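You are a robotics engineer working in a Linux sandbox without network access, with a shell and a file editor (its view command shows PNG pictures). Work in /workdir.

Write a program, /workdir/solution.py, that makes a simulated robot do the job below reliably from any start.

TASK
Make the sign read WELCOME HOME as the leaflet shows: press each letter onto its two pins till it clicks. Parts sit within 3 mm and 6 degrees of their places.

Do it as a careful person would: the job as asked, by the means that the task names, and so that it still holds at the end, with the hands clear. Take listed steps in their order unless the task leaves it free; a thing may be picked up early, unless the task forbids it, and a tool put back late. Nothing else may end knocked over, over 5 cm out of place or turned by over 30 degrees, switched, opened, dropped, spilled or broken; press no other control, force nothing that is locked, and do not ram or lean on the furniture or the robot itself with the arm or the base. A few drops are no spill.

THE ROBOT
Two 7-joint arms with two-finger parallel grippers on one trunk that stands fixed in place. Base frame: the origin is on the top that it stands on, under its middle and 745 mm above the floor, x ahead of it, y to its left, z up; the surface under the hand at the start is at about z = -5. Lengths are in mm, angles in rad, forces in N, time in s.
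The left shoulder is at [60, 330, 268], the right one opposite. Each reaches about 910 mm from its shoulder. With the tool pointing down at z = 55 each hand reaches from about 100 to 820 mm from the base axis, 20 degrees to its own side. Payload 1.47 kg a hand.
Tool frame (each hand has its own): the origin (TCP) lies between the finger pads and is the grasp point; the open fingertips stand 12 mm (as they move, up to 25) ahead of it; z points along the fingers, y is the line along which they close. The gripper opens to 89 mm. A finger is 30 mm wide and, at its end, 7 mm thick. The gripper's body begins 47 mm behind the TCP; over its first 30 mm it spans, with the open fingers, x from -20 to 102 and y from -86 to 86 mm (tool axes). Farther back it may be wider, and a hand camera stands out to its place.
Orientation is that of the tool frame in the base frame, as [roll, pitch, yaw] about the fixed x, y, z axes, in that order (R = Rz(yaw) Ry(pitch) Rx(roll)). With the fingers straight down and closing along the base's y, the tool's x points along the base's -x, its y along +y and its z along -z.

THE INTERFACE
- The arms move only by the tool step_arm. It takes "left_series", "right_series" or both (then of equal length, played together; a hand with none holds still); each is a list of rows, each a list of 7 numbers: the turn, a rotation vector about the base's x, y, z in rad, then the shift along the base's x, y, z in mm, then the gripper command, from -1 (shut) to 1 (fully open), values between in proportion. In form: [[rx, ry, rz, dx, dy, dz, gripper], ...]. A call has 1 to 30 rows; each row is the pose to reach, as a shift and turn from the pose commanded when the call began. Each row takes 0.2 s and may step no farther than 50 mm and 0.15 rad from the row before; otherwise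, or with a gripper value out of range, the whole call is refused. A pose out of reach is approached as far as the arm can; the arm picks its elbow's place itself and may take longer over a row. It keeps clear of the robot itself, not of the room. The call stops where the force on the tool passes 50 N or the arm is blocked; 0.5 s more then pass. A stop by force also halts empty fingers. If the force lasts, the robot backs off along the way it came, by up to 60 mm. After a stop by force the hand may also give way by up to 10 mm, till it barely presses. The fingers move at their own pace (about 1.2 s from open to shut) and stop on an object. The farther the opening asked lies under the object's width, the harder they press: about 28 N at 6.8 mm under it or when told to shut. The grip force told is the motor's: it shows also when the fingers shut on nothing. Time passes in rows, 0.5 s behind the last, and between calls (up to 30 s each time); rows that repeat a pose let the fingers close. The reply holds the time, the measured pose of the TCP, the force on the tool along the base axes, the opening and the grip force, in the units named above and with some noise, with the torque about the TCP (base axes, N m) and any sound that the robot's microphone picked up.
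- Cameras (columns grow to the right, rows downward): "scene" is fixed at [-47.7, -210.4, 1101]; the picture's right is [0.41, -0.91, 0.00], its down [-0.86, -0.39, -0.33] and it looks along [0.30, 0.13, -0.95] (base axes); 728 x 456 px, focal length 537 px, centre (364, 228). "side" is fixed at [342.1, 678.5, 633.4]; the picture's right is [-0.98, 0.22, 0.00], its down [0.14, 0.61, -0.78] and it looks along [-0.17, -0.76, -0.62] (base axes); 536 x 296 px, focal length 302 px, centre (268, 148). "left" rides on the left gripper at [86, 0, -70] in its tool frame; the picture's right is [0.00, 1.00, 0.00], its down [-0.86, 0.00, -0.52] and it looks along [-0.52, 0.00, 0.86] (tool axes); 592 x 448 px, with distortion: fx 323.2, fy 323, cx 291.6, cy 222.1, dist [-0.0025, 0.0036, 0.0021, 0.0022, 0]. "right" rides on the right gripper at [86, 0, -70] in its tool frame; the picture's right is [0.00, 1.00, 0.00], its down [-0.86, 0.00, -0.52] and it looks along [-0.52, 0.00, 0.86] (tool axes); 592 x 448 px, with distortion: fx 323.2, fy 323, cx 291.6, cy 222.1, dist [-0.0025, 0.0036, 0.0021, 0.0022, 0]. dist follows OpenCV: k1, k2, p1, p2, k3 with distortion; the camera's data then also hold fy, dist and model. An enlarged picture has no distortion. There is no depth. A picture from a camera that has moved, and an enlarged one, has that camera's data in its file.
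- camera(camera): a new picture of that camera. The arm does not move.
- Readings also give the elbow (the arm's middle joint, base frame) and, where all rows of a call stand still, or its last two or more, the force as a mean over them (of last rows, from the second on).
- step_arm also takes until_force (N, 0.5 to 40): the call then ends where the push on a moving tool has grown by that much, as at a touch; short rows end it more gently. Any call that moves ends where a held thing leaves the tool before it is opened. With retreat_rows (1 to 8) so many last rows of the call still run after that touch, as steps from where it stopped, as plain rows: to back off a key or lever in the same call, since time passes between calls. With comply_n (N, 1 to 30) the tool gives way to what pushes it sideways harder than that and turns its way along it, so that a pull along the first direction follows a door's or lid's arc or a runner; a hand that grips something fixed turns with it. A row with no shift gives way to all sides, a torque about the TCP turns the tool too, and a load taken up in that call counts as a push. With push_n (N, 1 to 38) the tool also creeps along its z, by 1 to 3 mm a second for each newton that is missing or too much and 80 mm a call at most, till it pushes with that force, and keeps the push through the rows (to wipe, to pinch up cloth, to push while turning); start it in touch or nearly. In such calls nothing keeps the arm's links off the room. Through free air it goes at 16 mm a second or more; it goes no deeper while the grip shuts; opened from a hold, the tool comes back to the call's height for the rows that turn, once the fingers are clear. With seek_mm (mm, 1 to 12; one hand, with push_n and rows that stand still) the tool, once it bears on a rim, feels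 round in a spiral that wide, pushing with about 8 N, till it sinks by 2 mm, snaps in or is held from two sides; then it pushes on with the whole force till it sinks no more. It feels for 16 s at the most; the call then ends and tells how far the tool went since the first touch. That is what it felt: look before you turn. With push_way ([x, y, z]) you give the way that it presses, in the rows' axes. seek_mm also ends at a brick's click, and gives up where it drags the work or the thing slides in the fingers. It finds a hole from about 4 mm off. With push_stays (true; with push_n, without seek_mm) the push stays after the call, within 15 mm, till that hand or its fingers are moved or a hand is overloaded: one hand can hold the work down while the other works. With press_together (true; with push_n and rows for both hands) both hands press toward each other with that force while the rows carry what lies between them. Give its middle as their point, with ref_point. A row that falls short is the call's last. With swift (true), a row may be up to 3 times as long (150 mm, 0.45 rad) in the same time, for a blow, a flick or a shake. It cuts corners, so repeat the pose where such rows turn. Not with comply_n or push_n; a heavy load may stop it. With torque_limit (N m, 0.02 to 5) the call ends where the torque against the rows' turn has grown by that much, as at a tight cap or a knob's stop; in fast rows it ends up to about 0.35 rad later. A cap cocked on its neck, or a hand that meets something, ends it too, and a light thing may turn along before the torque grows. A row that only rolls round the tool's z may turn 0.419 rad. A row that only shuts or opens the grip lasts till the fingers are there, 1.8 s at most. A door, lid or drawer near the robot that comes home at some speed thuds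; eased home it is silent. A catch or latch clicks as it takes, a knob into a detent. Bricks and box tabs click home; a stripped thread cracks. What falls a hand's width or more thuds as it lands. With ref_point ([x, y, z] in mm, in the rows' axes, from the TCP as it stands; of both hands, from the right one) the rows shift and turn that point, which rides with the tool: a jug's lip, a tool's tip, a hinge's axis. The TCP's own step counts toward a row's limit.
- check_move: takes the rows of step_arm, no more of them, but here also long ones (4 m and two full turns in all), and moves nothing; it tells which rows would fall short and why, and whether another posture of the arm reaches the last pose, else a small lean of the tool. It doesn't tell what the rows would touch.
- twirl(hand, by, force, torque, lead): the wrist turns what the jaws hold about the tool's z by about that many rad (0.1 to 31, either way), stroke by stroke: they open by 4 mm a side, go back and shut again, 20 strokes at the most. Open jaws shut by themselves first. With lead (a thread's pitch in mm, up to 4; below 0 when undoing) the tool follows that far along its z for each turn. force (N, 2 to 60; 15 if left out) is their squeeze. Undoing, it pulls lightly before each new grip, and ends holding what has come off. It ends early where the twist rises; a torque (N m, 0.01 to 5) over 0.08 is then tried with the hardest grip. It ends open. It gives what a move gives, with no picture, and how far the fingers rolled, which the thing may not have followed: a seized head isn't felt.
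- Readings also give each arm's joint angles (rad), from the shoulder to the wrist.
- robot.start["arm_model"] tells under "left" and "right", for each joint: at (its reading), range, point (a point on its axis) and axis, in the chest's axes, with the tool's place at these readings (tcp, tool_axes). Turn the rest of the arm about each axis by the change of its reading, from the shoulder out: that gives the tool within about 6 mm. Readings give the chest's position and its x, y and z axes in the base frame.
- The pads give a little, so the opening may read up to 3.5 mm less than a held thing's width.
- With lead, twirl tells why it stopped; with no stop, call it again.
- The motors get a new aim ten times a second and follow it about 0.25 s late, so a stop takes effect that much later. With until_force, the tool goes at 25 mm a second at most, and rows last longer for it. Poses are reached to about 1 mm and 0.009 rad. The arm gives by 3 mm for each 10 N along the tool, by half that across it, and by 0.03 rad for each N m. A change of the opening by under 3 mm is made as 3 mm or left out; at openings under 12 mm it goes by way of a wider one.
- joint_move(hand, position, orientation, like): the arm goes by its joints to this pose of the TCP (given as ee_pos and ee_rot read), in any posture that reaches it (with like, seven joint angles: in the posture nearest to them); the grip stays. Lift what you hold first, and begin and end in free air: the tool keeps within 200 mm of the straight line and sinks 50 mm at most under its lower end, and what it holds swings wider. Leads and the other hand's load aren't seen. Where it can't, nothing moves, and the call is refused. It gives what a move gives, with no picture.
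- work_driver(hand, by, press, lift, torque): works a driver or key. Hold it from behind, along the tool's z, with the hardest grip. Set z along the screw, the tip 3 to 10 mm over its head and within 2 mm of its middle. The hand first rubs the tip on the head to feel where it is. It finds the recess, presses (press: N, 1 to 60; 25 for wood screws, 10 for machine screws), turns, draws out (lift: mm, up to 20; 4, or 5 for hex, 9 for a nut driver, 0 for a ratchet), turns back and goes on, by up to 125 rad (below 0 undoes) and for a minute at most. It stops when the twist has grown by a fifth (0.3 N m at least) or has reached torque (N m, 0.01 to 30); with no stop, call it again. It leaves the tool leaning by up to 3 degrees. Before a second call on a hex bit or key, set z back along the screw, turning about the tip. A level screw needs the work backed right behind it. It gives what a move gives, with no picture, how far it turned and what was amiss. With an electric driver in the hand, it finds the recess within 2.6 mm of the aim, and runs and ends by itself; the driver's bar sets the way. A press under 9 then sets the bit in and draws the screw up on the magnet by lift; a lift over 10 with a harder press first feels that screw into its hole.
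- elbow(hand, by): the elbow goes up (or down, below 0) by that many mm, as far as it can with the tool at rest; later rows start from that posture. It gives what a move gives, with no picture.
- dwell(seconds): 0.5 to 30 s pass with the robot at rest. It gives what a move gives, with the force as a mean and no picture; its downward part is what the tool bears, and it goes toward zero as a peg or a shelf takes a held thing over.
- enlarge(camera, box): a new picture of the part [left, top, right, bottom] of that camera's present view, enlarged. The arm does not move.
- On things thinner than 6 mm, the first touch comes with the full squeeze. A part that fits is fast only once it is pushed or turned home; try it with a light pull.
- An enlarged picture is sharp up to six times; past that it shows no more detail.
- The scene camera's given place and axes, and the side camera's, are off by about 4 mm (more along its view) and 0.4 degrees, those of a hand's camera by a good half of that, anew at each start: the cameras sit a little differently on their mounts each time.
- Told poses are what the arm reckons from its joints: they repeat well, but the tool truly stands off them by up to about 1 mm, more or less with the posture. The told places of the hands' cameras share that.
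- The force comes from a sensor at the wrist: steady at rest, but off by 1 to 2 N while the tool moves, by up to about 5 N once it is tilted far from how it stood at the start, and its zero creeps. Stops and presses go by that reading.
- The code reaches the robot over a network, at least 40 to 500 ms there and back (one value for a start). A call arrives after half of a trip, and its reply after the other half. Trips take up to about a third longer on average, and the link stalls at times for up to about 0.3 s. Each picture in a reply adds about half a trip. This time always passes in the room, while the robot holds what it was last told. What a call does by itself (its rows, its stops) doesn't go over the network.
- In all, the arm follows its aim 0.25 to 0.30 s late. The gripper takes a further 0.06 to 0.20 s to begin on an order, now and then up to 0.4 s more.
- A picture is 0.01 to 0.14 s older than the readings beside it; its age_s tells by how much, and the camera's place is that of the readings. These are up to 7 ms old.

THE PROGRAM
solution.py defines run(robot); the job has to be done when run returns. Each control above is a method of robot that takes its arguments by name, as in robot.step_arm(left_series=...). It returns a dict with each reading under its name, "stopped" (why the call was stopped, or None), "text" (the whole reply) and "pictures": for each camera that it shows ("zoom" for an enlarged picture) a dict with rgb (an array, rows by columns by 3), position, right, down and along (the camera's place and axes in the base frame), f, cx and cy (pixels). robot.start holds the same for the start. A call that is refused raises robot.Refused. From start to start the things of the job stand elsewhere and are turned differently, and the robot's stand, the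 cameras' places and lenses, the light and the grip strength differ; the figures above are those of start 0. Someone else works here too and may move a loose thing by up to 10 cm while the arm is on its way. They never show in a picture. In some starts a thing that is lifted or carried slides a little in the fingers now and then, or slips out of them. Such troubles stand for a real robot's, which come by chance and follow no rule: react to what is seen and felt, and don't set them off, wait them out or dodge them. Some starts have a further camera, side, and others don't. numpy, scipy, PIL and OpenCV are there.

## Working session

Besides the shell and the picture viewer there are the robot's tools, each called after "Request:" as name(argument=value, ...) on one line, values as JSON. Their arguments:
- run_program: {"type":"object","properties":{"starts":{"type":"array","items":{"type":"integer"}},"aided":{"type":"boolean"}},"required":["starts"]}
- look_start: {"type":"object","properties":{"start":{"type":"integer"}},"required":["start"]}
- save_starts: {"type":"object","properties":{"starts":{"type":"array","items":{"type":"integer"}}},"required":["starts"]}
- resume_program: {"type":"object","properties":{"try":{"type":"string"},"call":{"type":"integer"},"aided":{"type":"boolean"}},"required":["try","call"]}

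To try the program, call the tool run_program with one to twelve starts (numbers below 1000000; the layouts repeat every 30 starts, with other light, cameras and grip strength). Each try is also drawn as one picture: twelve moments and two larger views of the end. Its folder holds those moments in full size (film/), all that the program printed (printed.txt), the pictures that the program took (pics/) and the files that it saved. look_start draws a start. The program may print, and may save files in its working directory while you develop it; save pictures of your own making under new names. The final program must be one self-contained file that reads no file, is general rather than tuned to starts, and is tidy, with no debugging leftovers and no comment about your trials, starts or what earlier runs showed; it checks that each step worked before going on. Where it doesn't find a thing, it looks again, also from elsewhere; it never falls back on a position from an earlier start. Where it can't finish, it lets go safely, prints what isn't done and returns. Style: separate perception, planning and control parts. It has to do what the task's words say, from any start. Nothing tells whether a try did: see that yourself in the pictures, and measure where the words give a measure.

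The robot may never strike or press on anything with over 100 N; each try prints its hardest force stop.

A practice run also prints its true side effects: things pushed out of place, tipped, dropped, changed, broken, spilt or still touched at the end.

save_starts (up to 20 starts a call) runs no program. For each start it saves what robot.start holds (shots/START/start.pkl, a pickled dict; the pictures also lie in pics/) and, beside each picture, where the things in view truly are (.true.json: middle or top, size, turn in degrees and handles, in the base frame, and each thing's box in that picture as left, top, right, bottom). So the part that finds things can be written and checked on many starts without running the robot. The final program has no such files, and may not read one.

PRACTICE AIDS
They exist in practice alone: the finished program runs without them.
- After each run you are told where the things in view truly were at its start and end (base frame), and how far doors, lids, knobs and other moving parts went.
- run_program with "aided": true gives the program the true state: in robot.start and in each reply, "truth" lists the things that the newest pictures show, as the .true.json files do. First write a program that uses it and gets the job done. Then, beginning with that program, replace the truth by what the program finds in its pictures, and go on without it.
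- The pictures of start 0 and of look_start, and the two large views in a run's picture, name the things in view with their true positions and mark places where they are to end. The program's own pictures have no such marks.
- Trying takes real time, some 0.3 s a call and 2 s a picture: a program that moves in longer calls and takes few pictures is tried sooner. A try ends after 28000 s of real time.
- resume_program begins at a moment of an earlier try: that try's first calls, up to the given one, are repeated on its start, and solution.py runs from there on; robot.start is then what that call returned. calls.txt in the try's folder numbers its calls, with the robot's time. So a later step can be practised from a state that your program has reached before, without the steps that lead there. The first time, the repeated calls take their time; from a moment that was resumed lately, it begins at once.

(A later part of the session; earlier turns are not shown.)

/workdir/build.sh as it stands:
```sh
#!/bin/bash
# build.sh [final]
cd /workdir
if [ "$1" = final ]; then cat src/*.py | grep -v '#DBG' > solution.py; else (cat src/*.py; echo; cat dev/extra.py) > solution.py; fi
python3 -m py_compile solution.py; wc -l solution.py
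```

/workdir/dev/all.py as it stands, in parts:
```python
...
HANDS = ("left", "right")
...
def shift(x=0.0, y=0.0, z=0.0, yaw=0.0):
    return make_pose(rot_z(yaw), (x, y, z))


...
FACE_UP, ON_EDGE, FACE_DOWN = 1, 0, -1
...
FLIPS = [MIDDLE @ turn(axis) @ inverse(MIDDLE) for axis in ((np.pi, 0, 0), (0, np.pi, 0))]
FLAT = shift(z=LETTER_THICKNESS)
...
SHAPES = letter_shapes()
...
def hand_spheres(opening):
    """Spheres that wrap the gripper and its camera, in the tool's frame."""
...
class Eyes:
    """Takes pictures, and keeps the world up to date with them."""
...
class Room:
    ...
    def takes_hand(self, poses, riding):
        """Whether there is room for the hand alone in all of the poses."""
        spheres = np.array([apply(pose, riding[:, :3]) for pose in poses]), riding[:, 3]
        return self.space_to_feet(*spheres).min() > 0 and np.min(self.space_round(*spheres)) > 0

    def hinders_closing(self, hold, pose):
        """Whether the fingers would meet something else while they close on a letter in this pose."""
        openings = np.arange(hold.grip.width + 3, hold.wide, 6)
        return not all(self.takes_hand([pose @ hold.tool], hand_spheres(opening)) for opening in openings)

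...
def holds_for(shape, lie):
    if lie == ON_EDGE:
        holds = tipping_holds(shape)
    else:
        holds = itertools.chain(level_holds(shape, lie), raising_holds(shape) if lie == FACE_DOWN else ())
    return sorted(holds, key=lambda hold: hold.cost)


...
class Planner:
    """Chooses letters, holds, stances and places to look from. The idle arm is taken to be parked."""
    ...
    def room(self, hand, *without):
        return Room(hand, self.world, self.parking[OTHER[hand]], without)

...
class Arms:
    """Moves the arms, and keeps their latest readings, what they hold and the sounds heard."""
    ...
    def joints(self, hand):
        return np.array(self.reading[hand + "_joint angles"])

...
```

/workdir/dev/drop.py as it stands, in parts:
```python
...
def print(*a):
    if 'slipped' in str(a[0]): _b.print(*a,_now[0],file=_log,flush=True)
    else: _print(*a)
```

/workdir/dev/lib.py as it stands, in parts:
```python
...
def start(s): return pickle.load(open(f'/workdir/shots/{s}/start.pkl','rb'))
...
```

```bash
cd /workdir/dev && cat > t49.py <<'EOF'
from lib import *
s=start(10)
class R: start=s
arms=Arms(R);eyes=Eyes(R,arms);w=eyes.world;w.loose=[]
p=Planner(w,{h:arms.joints(h) for h in HANDS});room=p.room('right')
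spot=shift(330,-380,w.table[2,3])
for dz in (0,-0.7):
  for n,sh in SHAPES.items():
    out=[]
    for lie,poses in ((FACE_UP,[FLAT]),(FACE_DOWN,[FLAT@FLIPS[1]]),(ON_EDGE,sh.stands)):
        ok=bad=0
        for P in poses:
            pose=shift(z=dz)@spot@P
            for h in holds_for(sh,lie):
                if h.hand=='right' and (pose@h.tool)[2,2]<-.3 and room.takes_hand([pose@h.tool],hand_spheres(h.wide)):
                    ok+=1;bad+=room.hinders_closing(h,pose)
        out.append((ok,bad))
    print(dz,n,out)
EOF
python3 t49.py
```

```text
0 W [(300, 0), (306, 0), (54, 0)]
0 E [(290, 0), (295, 0), (56, 0)]
0 L [(232, 0), (233, 0), (60, 0)]
0 C [(232, 0), (238, 0), (272, 0)]
0 O [(232, 0), (238, 0), (272, 0)]
0 M [(290, 0), (296, 0), (56, 0)]
0 H [(232, 0), (236, 0), (56, 0)]
-0.7 W [(300, 0), (306, 0), (54, 0)]
-0.7 E [(290, 0), (295, 0), (56, 0)]
-0.7 L [(232, 0), (233, 0), (60, 0)]
-0.7 C [(232, 0), (238, 0), (272, 0)]
-0.7 O [(232, 0), (238, 0), (272, 0)]
-0.7 M [(290, 0), (296, 0), (56, 0)]
-0.7 H [(232, 0), (236, 0), (56, 0)]
```

```bash
cd /workdir && ./build.sh
```

```text
2507 solution.py
```

Request:
run_program(starts=[672,703,734,765,796,827,858,889,920,951,455,610])

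```text
start 672: the program ran to its end; ended at 659 s after 329 calls; force stops 0; side effects: none; picture: runs/033_start672/film.png
truly, at the start (base frame, mm): sign board middle [374.0, -185.0, 12.0], turned -84.0 degrees; wooden w letter middle [276.0, -486.0, 7.0], turned 110.0 degrees; wooden e letter middle [286.0, 148.0, 7.0], turned 103.0 degrees; wooden l letter middle [386.0, -493.0, 7.0], turned 56.0 degrees; wooden c letter middle [451.0, 152.0, 7.0], turned -95.0 degrees; wooden m letter middle [230.0, 69.0, 7.0], turned 96.0 degrees; wooden e letter middle [577.0, -535.0, 7.0], turned -2.0 degrees; wooden h letter middle [377.0, 96.0, 7.0], turned 145.0 degrees; wooden o letter middle [135.0, 196.0, 7.0], turned -49.0 degrees; wooden m letter middle [218.0, -600.0, 7.0], turned -70.0 degrees; wooden e letter middle [558.0, 252.0, 7.0], turned 173.0 degrees; sign leaflet middle [603.0, -158.0, 132.0], turned -81.0 degrees
truly, at the end (base frame, mm): sign board middle [374.0, -185.0, 12.0], turned -83.0 degrees; wooden w letter middle [398.0, -21.0, 23.0], turned -83.0 degrees; wooden e letter middle [404.0, -80.0, 23.0], turned -83.0 degrees; wooden l letter middle [410.0, -128.0, 23.0], turned -83.0 degrees; wooden c letter middle [416.0, -180.0, 23.0], turned -83.0 degrees; wooden o letter middle [329.0, -161.0, 23.0], turned -83.0 degrees; wooden m letter middle [336.0, -220.0, 23.0], turned -84.0 degrees; wooden e letter middle [435.0, -351.0, 23.0], turned -83.0 degrees; wooden h letter middle [323.0, -106.0, 23.0], turned 97.0 degrees; wooden o letter middle [422.0, -236.0, 23.0], turned -84.0 degrees; wooden m letter middle [429.0, -296.0, 23.0], turned -83.0 degrees; wooden e letter middle [342.0, -276.0, 23.0], turned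 -83.0 degrees
RESULT 11 11 652.1
The sign reads WELCOME HOME.
real 779 cpu 49

start 703: the program ran to its end; ended at 747 s after 410 calls; force stops 0; side effects: none; picture: runs/033_start703/film.png
truly, at the start (base frame, mm): sign board middle [215.0, -18.0, 9.0], turned -88.0 degrees; wooden w letter middle [266.0, -441.0, 4.0], turned 46.0 degrees; wooden e letter middle [181.0, 340.0, 4.0], turned -100.0 degrees; wooden l letter middle [366.0, -142.0, 4.0], turned 91.0 degrees; wooden c letter middle [182.0, 428.0, 4.0], turned 96.0 degrees; wooden o letter middle [180.0, -493.0, 4.0], turned -56.0 degrees; wooden m letter middle [70.0, -152.0, 4.0], turned 20.0 degrees; wooden e letter middle [-37.0, -220.0, 4.0], turned -158.0 degrees; wooden h letter middle [400.0, 392.0, 4.0], turned -24.0 degrees; wooden o letter middle [260.0, 286.0, 4.0], turned 12.0 degrees; wooden m letter middle [235.0, -325.0, 4.0], turned -146.0 degrees; wooden e letter middle [173.0, 252.0, 4.0], turned 168.0 degrees; sign leaflet middle [500.0, -18.0, 128.0], turned -88.0 degrees
truly, at the end (base frame, mm): sign board middle [215.0, -18.0, 9.0], turned -88.0 degrees; wooden w letter middle [252.0, 145.0, 20.0], turned -88.0 degrees; wooden e letter middle [254.0, 85.0, 20.0], turned -88.0 degrees; wooden l letter middle [256.0, 37.0, 20.0], turned -88.0 degrees; wooden c letter middle [257.0, -15.0, 20.0], turned -88.0 degrees; wooden o letter middle [172.0, 11.0, 20.0], turned 92.0 degrees; wooden m letter middle [174.0, -49.0, 20.0], turned -88.0 degrees; wooden e letter middle [262.0, -188.0, 20.0], turned -88.0 degrees; wooden h letter middle [171.0, 66.0, 20.0], turned 92.0 degrees; wooden o letter middle [259.0, -72.0, 20.0], turned 92.0 degrees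; wooden m letter middle [261.0, -132.0, 20.0], turned -88.0 degrees; wooden e letter middle [176.0, -105.0, 20.0], turned -88.0 degrees
L (3w): the fingers did not get hold of it. 161.8
RESULT 11 11 742.0
The sign reads WELCOME HOME.
real 916 cpu 89

start 734: the program ran to its end; ended at 645 s after 343 calls; force stops 0; side effects: none; picture: runs/033_start734/film.png
truly, at the start (base frame, mm): sign board middle [316.0, -111.0, 10.0], turned -91.0 degrees; wooden w letter middle [102.0, -490.0, 5.0], turned 8.0 degrees; wooden e letter middle [456.0, 317.0, 5.0], turned 29.0 degrees; wooden l letter middle [366.0, -388.0, 5.0], turned 170.0 degrees; wooden c letter middle [347.0, 283.0, 5.0], turned -179.0 degrees; wooden o letter middle [48.0, -210.0, 5.0], turned 79.0 degrees; wooden m letter middle [102.0, -70.0, 5.0], turned 138.0 degrees; wooden e letter middle [496.0, -517.0, 5.0], turned -33.0 degrees; wooden h letter middle [452.0, 82.0, 5.0], turned 180.0 degrees; wooden o letter middle [432.0, 212.0, 5.0], turned 153.0 degrees; wooden m letter middle [274.0, -507.0, 5.0], turned 18.0 degrees; wooden e letter middle [247.0, 155.0, 5.0], turned -60.0 degrees; sign leaflet middle [615.0, -128.0, 130.0], turned -89.0 degrees
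truly, at the end (base frame, mm): sign board middle [316.0, -111.0, 10.0], turned -91.0 degrees; wooden w letter middle [362.0, 49.0, 21.0], turned -91.0 degrees; wooden e letter middle [361.0, -11.0, 21.0], turned -91.0 degrees; wooden l letter middle [360.0, -59.0, 21.0], turned -91.0 degrees; wooden c letter middle [358.0, -111.0, 21.0], turned -91.0 degrees; wooden o letter middle [275.0, -81.0, 21.0], turned 89.0 degrees; wooden m letter middle [355.0, -228.0, 21.0], turned -92.0 degrees; wooden e letter middle [354.0, -284.0, 21.0], turned -91.0 degrees; wooden h letter middle [276.0, -26.0, 21.0], turned 89.0 degrees; wooden o letter middle [357.0, -168.0, 21.0], turned 89.0 degrees; wooden m letter middle [273.0, -141.0, 21.0], turned -91.0 degrees; wooden e letter middle [272.0, -196.0, 21.0], turned -91.0 degrees
E (2w): the fingers did not get hold of it. 88.7
RESULT 11 11 639.8
The sign reads WELCOME HOME.
real 773 cpu 55

start 765: the program ran to its end; ended at 613 s after 303 calls; force stops 0; side effects: none; picture: runs/033_start765/film.png
truly, at the start (base frame, mm): sign board middle [338.0, -179.0, 8.0], turned -86.0 degrees; wooden w letter middle [559.0, -466.0, 3.0], turned -15.0 degrees; wooden e letter middle [482.0, -45.0, 3.0], turned -170.0 degrees; wooden l letter middle [461.0, -498.0, 3.0], turned 133.0 degrees; wooden c letter middle [363.0, 156.0, 3.0], turned 154.0 degrees; wooden o letter middle [675.0, -523.0, 3.0], turned 4.0 degrees; wooden m letter middle [155.0, -36.0, 3.0], turned 138.0 degrees; wooden e letter middle [218.0, -479.0, 3.0], turned -13.0 degrees; wooden h letter middle [121.0, 211.0, 3.0], turned -114.0 degrees; wooden o letter middle [570.0, 241.0, 3.0], turned 127.0 degrees; wooden m letter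 middle [319.0, -535.0, 3.0], turned -96.0 degrees; wooden e letter middle [234.0, 166.0, 3.0], turned -58.0 degrees; sign leaflet middle [641.0, -165.0, 128.0], turned -86.0 degrees
truly, at the end (base frame, mm): sign board middle [337.0, -178.0, 8.0], turned -86.0 degrees; wooden w letter middle [369.0, -15.0, 19.0], turned -86.0 degrees; wooden e letter middle [373.0, -75.0, 19.0], turned -86.0 degrees; wooden l letter middle [376.0, -123.0, 19.0], turned -86.0 degrees; wooden c letter middle [379.0, -174.0, 19.0], turned -86.0 degrees; wooden o letter middle [294.0, -151.0, 19.0], turned 94.0 degrees; wooden m letter middle [387.0, -291.0, 19.0], turned -87.0 degrees; wooden e letter middle [301.0, -267.0, 19.0], turned -86.0 degrees; wooden h letter middle [290.0, -96.0, 19.0], turned 94.0 degrees; wooden o letter middle [383.0, -231.0, 19.0], turned -86.0 degrees; wooden m letter middle [297.0, -211.0, 19.0], turned -86.0 degrees; wooden e letter middle [390.0, -347.0, 19.0], turned -86.0 degrees
RESULT 11 11 608.3
The sign reads WELCOME HOME.
real 718 cpu 51

start 796: the program ran to its end; ended at 760 s after 396 calls; force stops 0; side effects: none; picture: runs/033_start796/film.png
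truly, at the start (base frame, mm): sign board middle [193.0, -63.0, 7.0], turned 95.0 degrees; wooden w letter middle [136.0, -563.0, 2.0], turned 121.0 degrees; wooden e letter middle [-74.0, 149.0, 2.0], turned -101.0 degrees; wooden l letter middle [277.0, -523.0, 2.0], turned 76.0 degrees; wooden c letter middle [321.0, 216.0, 2.0], turned 148.0 degrees; wooden o letter middle [54.0, -423.0, 2.0], turned -42.0 degrees; wooden m letter middle [467.0, 283.0, 2.0], turned -109.0 degrees; wooden e letter middle [567.0, -388.0, 2.0], turned 89.0 degrees; wooden h letter middle [192.0, 213.0, 2.0], turned -6.0 degrees; wooden o letter middle [358.0, 413.0, 2.0], turned -87.0 degrees; wooden m letter middle [361.0, -131.0, 2.0], turned 159.0 degrees; wooden e letter middle [277.0, 315.0, 2.0], turned 80.0 degrees; sign leaflet middle [511.0, -53.0, 127.0], turned -87.0 degrees
truly, at the end (base frame, mm): sign board middle [193.0, -63.0, 7.0], turned 96.0 degrees; wooden w letter middle [167.0, -227.0, 18.0], turned 96.0 degrees; wooden e letter middle [227.0, 27.0, 18.0], turned 96.0 degrees; wooden l letter middle [157.0, -120.0, 18.0], turned 95.0 degrees; wooden c letter middle [152.0, -68.0, 18.0], turned 96.0 degrees; wooden o letter middle [238.0, -88.0, 18.0], turned 96.0 degrees; wooden m letter middle [232.0, -29.0, 18.0], turned 96.0 degrees; wooden e letter middle [135.0, 104.0, 18.0], turned 95.0 degrees; wooden h letter middle [243.0, -143.0, 18.0], turned -84.0 degrees; wooden o letter middle [146.0, -11.0, 18.0], turned -84.0 degrees; wooden m letter middle [141.0, 48.0, 18.0], turned 95.0 degrees; wooden e letter middle [161.0, -168.0, 18.0], turned 96.0 degrees
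E (4h): the arm finds no way to a posture. 646.3
E (4h): the arm finds no way to a posture. 670.5
E (4h): the arm finds no way to a posture. 670.5
RESULT 11 11 755.5
The sign reads WELCOME HOME.
real 999 cpu 149

start 827: the program ran to its end; ended at 700 s after 352 calls; force stops 0; side effects: none; picture: runs/033_start827/film.png
truly, at the start (base frame, mm): sign board middle [315.0, -13.0, 4.0], turned -95.0 degrees; wooden w letter middle [282.0, -367.0, -1.0], turned -81.0 degrees; wooden e letter middle [525.0, 329.0, -1.0], turned 34.0 degrees; wooden l letter middle [517.0, -284.0, -1.0], turned -3.0 degrees; wooden c letter middle [302.0, 309.0, -1.0], turned 35.0 degrees; wooden o letter middle [128.0, -255.0, -1.0], turned -18.0 degrees; wooden m letter middle [411.0, 347.0, -1.0], turned 158.0 degrees; wooden e letter middle [378.0, -294.0, -1.0], turned 166.0 degrees; wooden h letter middle [103.0, 197.0, -1.0], turned 126.0 degrees; wooden o letter middle [187.0, 295.0, -1.0], turned 156.0 degrees; wooden m letter middle [429.0, -380.0, -1.0], turned 163.0 degrees; wooden e letter middle [150.0, 393.0, -1.0], turned 168.0 degrees; sign leaflet middle [603.0, 17.0, 124.0], turned -90.0 degrees
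truly, at the end (base frame, mm): sign board middle [315.0, -13.0, 4.0], turned -95.0 degrees; wooden w letter middle [370.0, 144.0, 16.0], turned -95.0 degrees; wooden e letter middle [365.0, 84.0, 16.0], turned -95.0 degrees; wooden l letter middle [361.0, 36.0, 16.0], turned -95.0 degrees; wooden c letter middle [357.0, -16.0, 16.0], turned -95.0 degrees; wooden o letter middle [275.0, 19.0, 16.0], turned 85.0 degrees; wooden m letter middle [270.0, -40.0, 16.0], turned -95.0 degrees; wooden e letter middle [342.0, -188.0, 16.0], turned -95.0 degrees; wooden h letter middle [280.0, 74.0, 16.0], turned -95.0 degrees; wooden o letter middle [352.0, -73.0, 16.0], turned 85.0 degrees; wooden m letter middle [347.0, -133.0, 16.0], turned -95.0 degrees; wooden e letter middle [266.0, -96.0, 16.0], turned -95.0 degrees
RESULT 11 11 697.2
The sign reads WELCOME HOME.
real 831 cpu 65

start 858: the program ran to its end; ended at 709 s after 344 calls; force stops 0; side effects: none; picture: runs/033_start858/film.png
truly, at the start (base frame, mm): sign board middle [347.0, 8.0, 8.0], turned -86.0 degrees; wooden w letter middle [499.0, -387.0, 3.0], turned -149.0 degrees; wooden e letter middle [356.0, 296.0, 3.0], turned 86.0 degrees; wooden l letter middle [212.0, -124.0, 3.0], turned 179.0 degrees; wooden c letter middle [162.0, 436.0, 3.0], turned 124.0 degrees; wooden o letter middle [283.0, -355.0, 3.0], turned -89.0 degrees; wooden m letter middle [252.0, 286.0, 3.0], turned -19.0 degrees; wooden e letter middle [555.0, -203.0, 3.0], turned -72.0 degrees; wooden h letter middle [461.0, 296.0, 3.0], turned -76.0 degrees; wooden o letter middle [308.0, 378.0, 3.0], turned 32.0 degrees; wooden m letter middle [151.0, -24.0, 3.0], turned -47.0 degrees; wooden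 e letter middle [46.0, 144.0, 3.0], turned -8.0 degrees; sign leaflet middle [555.0, 50.0, 127.0], turned -87.0 degrees
truly, at the end (base frame, mm): sign board middle [347.0, 8.0, 8.0], turned -86.0 degrees; wooden w letter middle [378.0, 172.0, 19.0], turned -86.0 degrees; wooden e letter middle [382.0, 112.0, 19.0], turned -86.0 degrees; wooden l letter middle [385.0, 64.0, 19.0], turned -86.0 degrees; wooden c letter middle [389.0, 12.0, 19.0], turned -86.0 degrees; wooden o letter middle [303.0, 35.0, 19.0], turned 94.0 degrees; wooden m letter middle [307.0, -25.0, 19.0], turned -86.0 degrees; wooden e letter middle [311.0, -81.0, 19.0], turned -86.0 degrees; wooden h letter middle [299.0, 90.0, 19.0], turned 94.0 degrees; wooden o letter middle [392.0, -45.0, 19.0], turned -86.0 degrees; wooden m letter middle [396.0, -105.0, 19.0], turned -86.0 degrees; wooden e letter middle [400.0, -161.0, 19.0], turned -86.0 degrees
RESULT 11 11 703.7
The sign reads WELCOME HOME.
real 822 cpu 58

start 889: the program ran to its end; ended at 584 s after 296 calls; force stops 0; side effects: none; picture: runs/033_start889/film.png
truly, at the start (base frame, mm): sign board middle [341.0, -91.0, 10.0], turned -88.0 degrees; wooden w letter middle [278.0, -385.0, 5.0], turned -74.0 degrees; wooden e letter middle [166.0, 41.0, 5.0], turned 57.0 degrees; wooden l letter middle [409.0, -365.0, 5.0], turned -69.0 degrees; wooden c letter middle [410.0, 249.0, 5.0], turned 23.0 degrees; wooden o letter middle [132.0, -93.0, 5.0], turned 154.0 degrees; wooden m letter middle [216.0, 229.0, 5.0], turned -38.0 degrees; wooden e letter middle [333.0, -564.0, 5.0], turned -40.0 degrees; wooden h letter middle [494.0, 195.0, 5.0], turned -163.0 degrees; wooden o letter middle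 [321.0, 245.0, 5.0], turned -67.0 degrees; wooden m letter middle [424.0, -469.0, 5.0], turned -45.0 degrees; wooden e letter middle [650.0, 170.0, 5.0], turned -170.0 degrees; sign leaflet middle [564.0, -97.0, 129.0], turned -88.0 degrees
truly, at the end (base frame, mm): sign board middle [342.0, -91.0, 10.0], turned -88.0 degrees; wooden w letter middle [377.0, 72.0, 21.0], turned -88.0 degrees; wooden e letter middle [379.0, 12.0, 21.0], turned -87.0 degrees; wooden l letter middle [381.0, -36.0, 21.0], turned -88.0 degrees; wooden c letter middle [383.0, -88.0, 21.0], turned -88.0 degrees; wooden o letter middle [386.0, -145.0, 21.0], turned -88.0 degrees; wooden m letter middle [301.0, -123.0, 21.0], turned -88.0 degrees; wooden e letter middle [391.0, -261.0, 21.0], turned -88.0 degrees; wooden h letter middle [296.0, -8.0, 21.0], turned -88.0 degrees; wooden o letter middle [298.0, -63.0, 21.0], turned 92.0 degrees; wooden m letter middle [388.0, -205.0, 21.0], turned -87.0 degrees; wooden e letter middle [303.0, -179.0, 21.0], turned -88.0 degrees
RESULT 11 11 577.7
The sign reads WELCOME HOME.
real 720 cpu 50

start 920: the program ran to its end; ended at 610 s after 334 calls; force stops 0; side effects: none; picture: runs/033_start920/film.png
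truly, at the start (base frame, mm): sign board middle [310.0, -73.0, 3.0], turned -95.0 degrees; wooden w letter middle [203.0, -393.0, -2.0], turned 109.0 degrees; wooden e letter middle [460.0, 351.0, -2.0], turned -101.0 degrees; wooden l letter middle [384.0, -434.0, -2.0], turned 33.0 degrees; wooden c letter middle [405.0, 229.0, -2.0], turned 89.0 degrees; wooden o letter middle [56.0, -521.0, -2.0], turned -37.0 degrees; wooden m letter middle [190.0, 216.0, -2.0], turned 93.0 degrees; wooden e letter middle [284.0, -367.0, -2.0], turned -43.0 degrees; wooden h letter middle [68.0, 84.0, -2.0], turned -59.0 degrees; wooden o letter middle [250.0, 365.0, -2.0], turned -36.0 degrees; wooden m letter middle [323.0, -525.0, -2.0], turned -161.0 degrees; wooden e letter middle [273.0, 276.0, -2.0], turned 157.0 degrees; sign leaflet middle [561.0, -131.0, 123.0], turned -88.0 degrees
truly, at the end (base frame, mm): sign board middle [310.0, -74.0, 3.0], turned -95.0 degrees; wooden w letter middle [367.0, 83.0, 15.0], turned -95.0 degrees; wooden e letter middle [361.0, 23.0, 15.0], turned -95.0 degrees; wooden l letter middle [357.0, -25.0, 15.0], turned -95.0 degrees; wooden c letter middle [352.0, -76.0, 15.0], turned -95.0 degrees; wooden o letter middle [271.0, -40.0, 15.0], turned 85.0 degrees; wooden m letter middle [266.0, -100.0, 15.0], turned -95.0 degrees; wooden e letter middle [261.0, -156.0, 15.0], turned -95.0 degrees; wooden h letter middle [276.0, 14.0, 15.0], turned 85.0 degrees; wooden o letter middle [347.0, -133.0, 15.0], turned -95.0 degrees; wooden m letter middle [342.0, -193.0, 15.0], turned -95.0 degrees; wooden e letter middle [337.0, -249.0, 15.0], turned -95.0 degrees
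RESULT 11 11 603.9
The sign reads WELCOME HOME.
real 777 cpu 51

start 951: the program ran to its end; ended at 645 s after 324 calls; force stops 0; side effects: none; picture: runs/033_start951/film.png
truly, at the start (base frame, mm): sign board middle [364.0, -218.0, 3.0], turned -93.0 degrees; wooden w letter middle [140.0, -468.0, -2.0], turned 69.0 degrees; wooden e letter middle [300.0, 162.0, -2.0], turned 119.0 degrees; wooden l letter middle [500.0, -532.0, -2.0], turned 30.0 degrees; wooden c letter middle [584.0, 135.0, -2.0], turned 49.0 degrees; wooden o letter middle [373.0, -521.0, -2.0], turned 40.0 degrees; wooden m letter middle [141.0, -30.0, -2.0], turned -132.0 degrees; wooden e letter middle [40.0, -234.0, -2.0], turned -45.0 degrees; wooden h letter middle [296.0, 352.0, -2.0], turned -16.0 degrees; wooden o letter middle [376.0, 95.0, -2.0], turned 12.0 degrees; wooden m letter middle [259.0, -583.0, -2.0], turned -118.0 degrees; wooden e letter middle [344.0, 243.0, -2.0], turned 125.0 degrees; sign leaflet middle [580.0, -143.0, 123.0], turned -92.0 degrees
truly, at the end (base frame, mm): sign board middle [363.0, -218.0, 3.0], turned -93.0 degrees; wooden w letter middle [413.0, -59.0, 14.0], turned -93.0 degrees; wooden e letter middle [410.0, -119.0, 14.0], turned -93.0 degrees; wooden l letter middle [408.0, -167.0, 14.0], turned -93.0 degrees; wooden c letter middle [405.0, -219.0, 14.0], turned -93.0 degrees; wooden o letter middle [403.0, -276.0, 14.0], turned 87.0 degrees; wooden m letter middle [320.0, -246.0, 14.0], turned -93.0 degrees; wooden e letter middle [317.0, -302.0, 14.0], turned -93.0 degrees; wooden h letter middle [325.0, -131.0, 14.0], turned 87.0 degrees; wooden o letter middle [323.0, -186.0, 14.0], turned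 87.0 degrees; wooden m letter middle [400.0, -336.0, 14.0], turned -93.0 degrees; wooden e letter middle [397.0, -392.0, 14.0], turned -93.0 degrees
RESULT 11 11 640.0
The sign reads WELCOME HOME.
real 773 cpu 53

start 455: the program ran to its end; ended at 692 s after 328 calls; force stops 0; side effects: none; picture: runs/033_start455/film.png
truly, at the start (base frame, mm): sign board middle [370.0, -126.0, 8.0], turned -89.0 degrees; wooden w letter middle [334.0, -486.0, 3.0], turned -30.0 degrees; wooden e letter middle [448.0, 158.0, 3.0], turned 67.0 degrees; wooden l letter middle [462.0, -414.0, 3.0], turned -60.0 degrees; wooden c letter middle [341.0, 384.0, 3.0], turned 130.0 degrees; wooden o letter middle [213.0, -399.0, 3.0], turned 71.0 degrees; wooden m letter middle [209.0, -16.0, 3.0], turned -56.0 degrees; wooden e letter middle [260.0, -625.0, 3.0], turned 170.0 degrees; wooden h letter middle [267.0, 181.0, 3.0], turned -147.0 degrees; wooden o letter middle [199.0, 94.0, 3.0], turned -44.0 degrees; wooden m letter middle [133.0, -464.0, 3.0], turned -82.0 degrees; wooden e letter middle [416.0, 300.0, 3.0], turned -178.0 degrees; sign leaflet middle [603.0, -163.0, 127.0], turned -95.0 degrees
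truly, at the end (base frame, mm): sign board middle [370.0, -126.0, 8.0], turned -89.0 degrees; wooden w letter middle [408.0, 36.0, 19.0], turned -89.0 degrees; wooden e letter middle [410.0, -24.0, 19.0], turned -89.0 degrees; wooden l letter middle [411.0, -72.0, 19.0], turned -89.0 degrees; wooden c letter middle [412.0, -124.0, 19.0], turned -89.0 degrees; wooden o letter middle [327.0, -98.0, 19.0], turned 91.0 degrees; wooden m letter middle [415.0, -241.0, 19.0], turned -89.0 degrees; wooden e letter middle [416.0, -297.0, 19.0], turned -89.0 degrees; wooden h letter middle [326.0, -43.0, 19.0], turned 91.0 degrees; wooden o letter middle [413.0, -181.0, 19.0], turned 91.0 degrees; wooden m letter middle [329.0, -158.0, 19.0], turned -89.0 degrees; wooden e letter middle [330.0, -214.0, 19.0], turned -89.0 degrees
RESULT 11 11 686.2
The sign reads WELCOME HOME.
real 806 cpu 50

start 610: the program ran to its end; ended at 829 s after 397 calls; force stops 0; side effects: none; picture: runs/033_start610/film.png
truly, at the start (base frame, mm): sign board middle [328.0, 56.0, 9.0], turned -84.0 degrees; wooden w letter middle [109.0, -139.0, 4.0], turned 41.0 degrees; wooden e letter middle [168.0, 51.0, 4.0], turned 170.0 degrees; wooden l letter middle [372.0, -254.0, 4.0], turned 97.0 degrees; wooden c letter middle [473.0, 363.0, 4.0], turned -33.0 degrees; wooden o letter middle [193.0, -314.0, 4.0], turned -72.0 degrees; wooden m letter middle [220.0, 400.0, 4.0], turned 15.0 degrees; wooden e letter middle [155.0, -236.0, 4.0], turned -36.0 degrees; wooden h letter middle [232.0, 318.0, 4.0], turned 143.0 degrees; wooden o letter middle [567.0, 442.0, 4.0], turned 10.0 degrees; wooden m letter middle [286.0, -358.0, 4.0], turned 166.0 degrees;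 wooden e letter middle [240.0, 484.0, 4.0], turned -178.0 degrees; sign leaflet middle [606.0, -33.0, 129.0], turned -84.0 degrees
truly, at the end (base frame, mm): sign board middle [328.0, 56.0, 9.0], turned -84.0 degrees; wooden w letter middle [353.0, 221.0, 20.0], turned -84.0 degrees; wooden e letter middle [359.0, 161.0, 20.0], turned -84.0 degrees; wooden l letter middle [364.0, 113.0, 20.0], turned -84.0 degrees; wooden c letter middle [370.0, 61.0, 20.0], turned -84.0 degrees; wooden o letter middle [283.0, 81.0, 20.0], turned 96.0 degrees; wooden m letter middle [289.0, 21.0, 20.0], turned -84.0 degrees; wooden e letter middle [295.0, -34.0, 20.0], turned -84.0 degrees; wooden h letter middle [278.0, 136.0, 20.0], turned -84.0 degrees; wooden o letter middle [376.0, 5.0, 20.0], turned -84.0 degrees; wooden m letter middle [382.0, -55.0, 20.0], turned -84.0 degrees; wooden e letter middle [388.0, -111.0, 20.0], turned -84.0 degrees
C (4w): it slipped out of the fingers. 257.1
H (1h): it slipped out of the fingers. 528.4
RESULT 11 11 823.4
The sign reads WELCOME HOME.
real 952 cpu 80
```

```bash
cd /workdir && for r in 029 033; do cat runs/${r}_*/log.txt | grep '^  grip' | awk -v r=$r '$2>-3.5&&$2<3.5{n++;w+=$2;f+=$3;if(m==""||$3<m)m=$3}END{print r,n,"mean opening-width",w/n,"mean force",f/n,"min",m}'; done; grep -v "   jm\|^left_\|^right_\|^chest\|joints allow" runs/033_start610/log.txt | grep -B5 -A8 "slipped" | cut -c1-170; echo ------; grep -B8 -A8 "no way" runs/033_start796/log.txt | cut -c1-190 | head -60
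```

```text
029 169 mean opening-width 0.576331 mean force 26.6935 min 23.7
033 150 mean opening-width 0.592 mean force 27.8987 min 27.0
 pick [472.41 364.    12.22] -33 left 0 lie 1 lean 0.0 play 14.0 cost 0.0 0.0
  seen [472.89 363.41  11.36] 1.0 0.002
  grip 0.6 28.1 F [-0.3, 0.6, 0.3] off [ 0.53 -0.61 -0.32]
 mount 0.1
  STOP 257.1 stopped (left hand): the held thing left the tool; the commanded pose is now the measured one
C (4w): it slipped out of the fingers. 257.1
 pick [453.42 223.02  11.57] -51 right 0 lie 1 lean 0.0 play 14.0 cost 0.0 1.0
  seen [452.81 223.52  11.04] 1.0 0.007
  grip 0.6 28.3 F [-0.3, -0.2, 0.4] off [0.52 0.44 0.17]
 mount 0.1
  held 0.99 [-0.4  -0.37 -4.73] [-0.16 -3.19  0.05] w 50.0
  seat 10 10 miss [0.17 0.21] moved [ 0.03 -0.64 -0.19] 0.03
  above [ -0.03   0.04   0.25   0.25  -0.51 -23.43]
  down [-0.36 -0.09 -0.25] [0.0, 0.0, 0.3]
--
 pick [230.8  318.17  12.41] -37 left 0 lie 1 lean 0.0 play 14.0 cost 0.0 7.4
  seen [231.38 318.3   11.5 ] 1.0 0.004
  grip 0.6 27.7 F [-0.3, 0.2, 0.2] off [ 0.31 -0.37  0.31]
 mount 0.7
  STOP 528.4 stopped (left hand): the held thing left the tool; the commanded pose is now the measured one
H (1h): it slipped out of the fingers. 528.4
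  askew H [296.  75.  27.] z0.96 s0.94
 pick [296.89  77.33  34.7 ] 86 right 0 lie 1 lean 0.3 play 14.0 cost 0.0 0.4
  askew H [296.  76.  27.] z0.96 s1.00
  seen [296.87  77.91  34.33] 1.0 0.296
  grip 0.6 28.1 F [0.4, 0.0, 0.2] off [-0.24 -0.28 -0.2 ]
 mount 0.1
  held 1.0 [-0.2   0.13 -1.46] [ 0.1  -0.02 -0.35] w 50.0
  seat 5 5 miss [0.11 0.17] moved [-2.41  3.02 -1.2 ] 0.05
------
  sits [-0.5  -0.54  2.79] [-0.01  0.25  0.12]
   jm left [233. -28.  86.] [ 0.85  0.01  0.27  2.49 -0.    0.64  2.  ] off 3.0 dq 3.92 t 631.1
  heard snap 637.7
  tip press left [0.3  0.43 1.62] [-1.8, 0.4, 1.8] True
SLOT E 638.9
 pick [-69.26 151.18  11.45] -102 right 0 lie 1 lean 0.0 play 14.0 cost 0.0 4.9
   jm left [405. 348. 208.] [-0.12 -0.4   0.08  2.49 -0.01  1.05  1.  ] off 1.0 dq 1.08 t 644.1
   jm left [151. 563. 300.] [-1.2  -0.81  0.    2.49  0.    1.46 -0.  ] off 8.0 dq 1.09 t 646.3
E (4h): the arm finds no way to a posture. 646.3
 pick [-69.26 151.18  11.45] -102 right 2 lie 1 lean 0.0 play 14.0 cost 1.5 2.9
E (4h): the arm finds no way to a posture. 670.5
 pick [-69.26 151.18  11.45] -102 right 2 lie 1 lean 0.0 play 14.0 cost 1.5 3.0
E (4h): the arm finds no way to a posture. 670.5
 pick [-69.26 151.18  11.45] -102 left 0 lie 1 lean 0.2 play 14.0 cost 1.5 2.5
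   jm left [275. 279. 209.] [ 0.33 -0.87 -0.12  2.77 -0.05  1.3  -0.96] off 1.0 dq 1.49 t 703.8
   jm left [172. 163. 164.] [ 1.08 -0.9  -0.17  2.9  -0.06  1.22 -1.46] off 3.0 dq 0.75 t 705.5
   jm left [ 27. 156. 121.] [ 1.83 -0.93 -0.22  3.04 -0.07  1.15 -1.95] off 3.0 dq 0.75 t 707.2
   jm left [-70. 145.  76.] [ 2.51 -0.47 -0.44  2.91 -0.15  0.85 -2.68] off 7.0 dq 0.72 t 708.9
  seen [-73.44 149.12   9.1 ] 1.0 0.004
  grip 0.6 28.0 F [-1.4, 0.2, 0.6] off [ 0.62 -0.28 -0.35]
 mount 1.7
```

```bash
cd /workdir && ./build.sh final && awk 'length>120' solution.py | wc -l; grep -c "open(\|pickle\|DBG\|imwrite\|truth" solution.py; md5sum solution.py
```

```text
2430 solution.py
0
0
7adda47bf01a5b7a19127c4a3f4ffe54  solution.py
```

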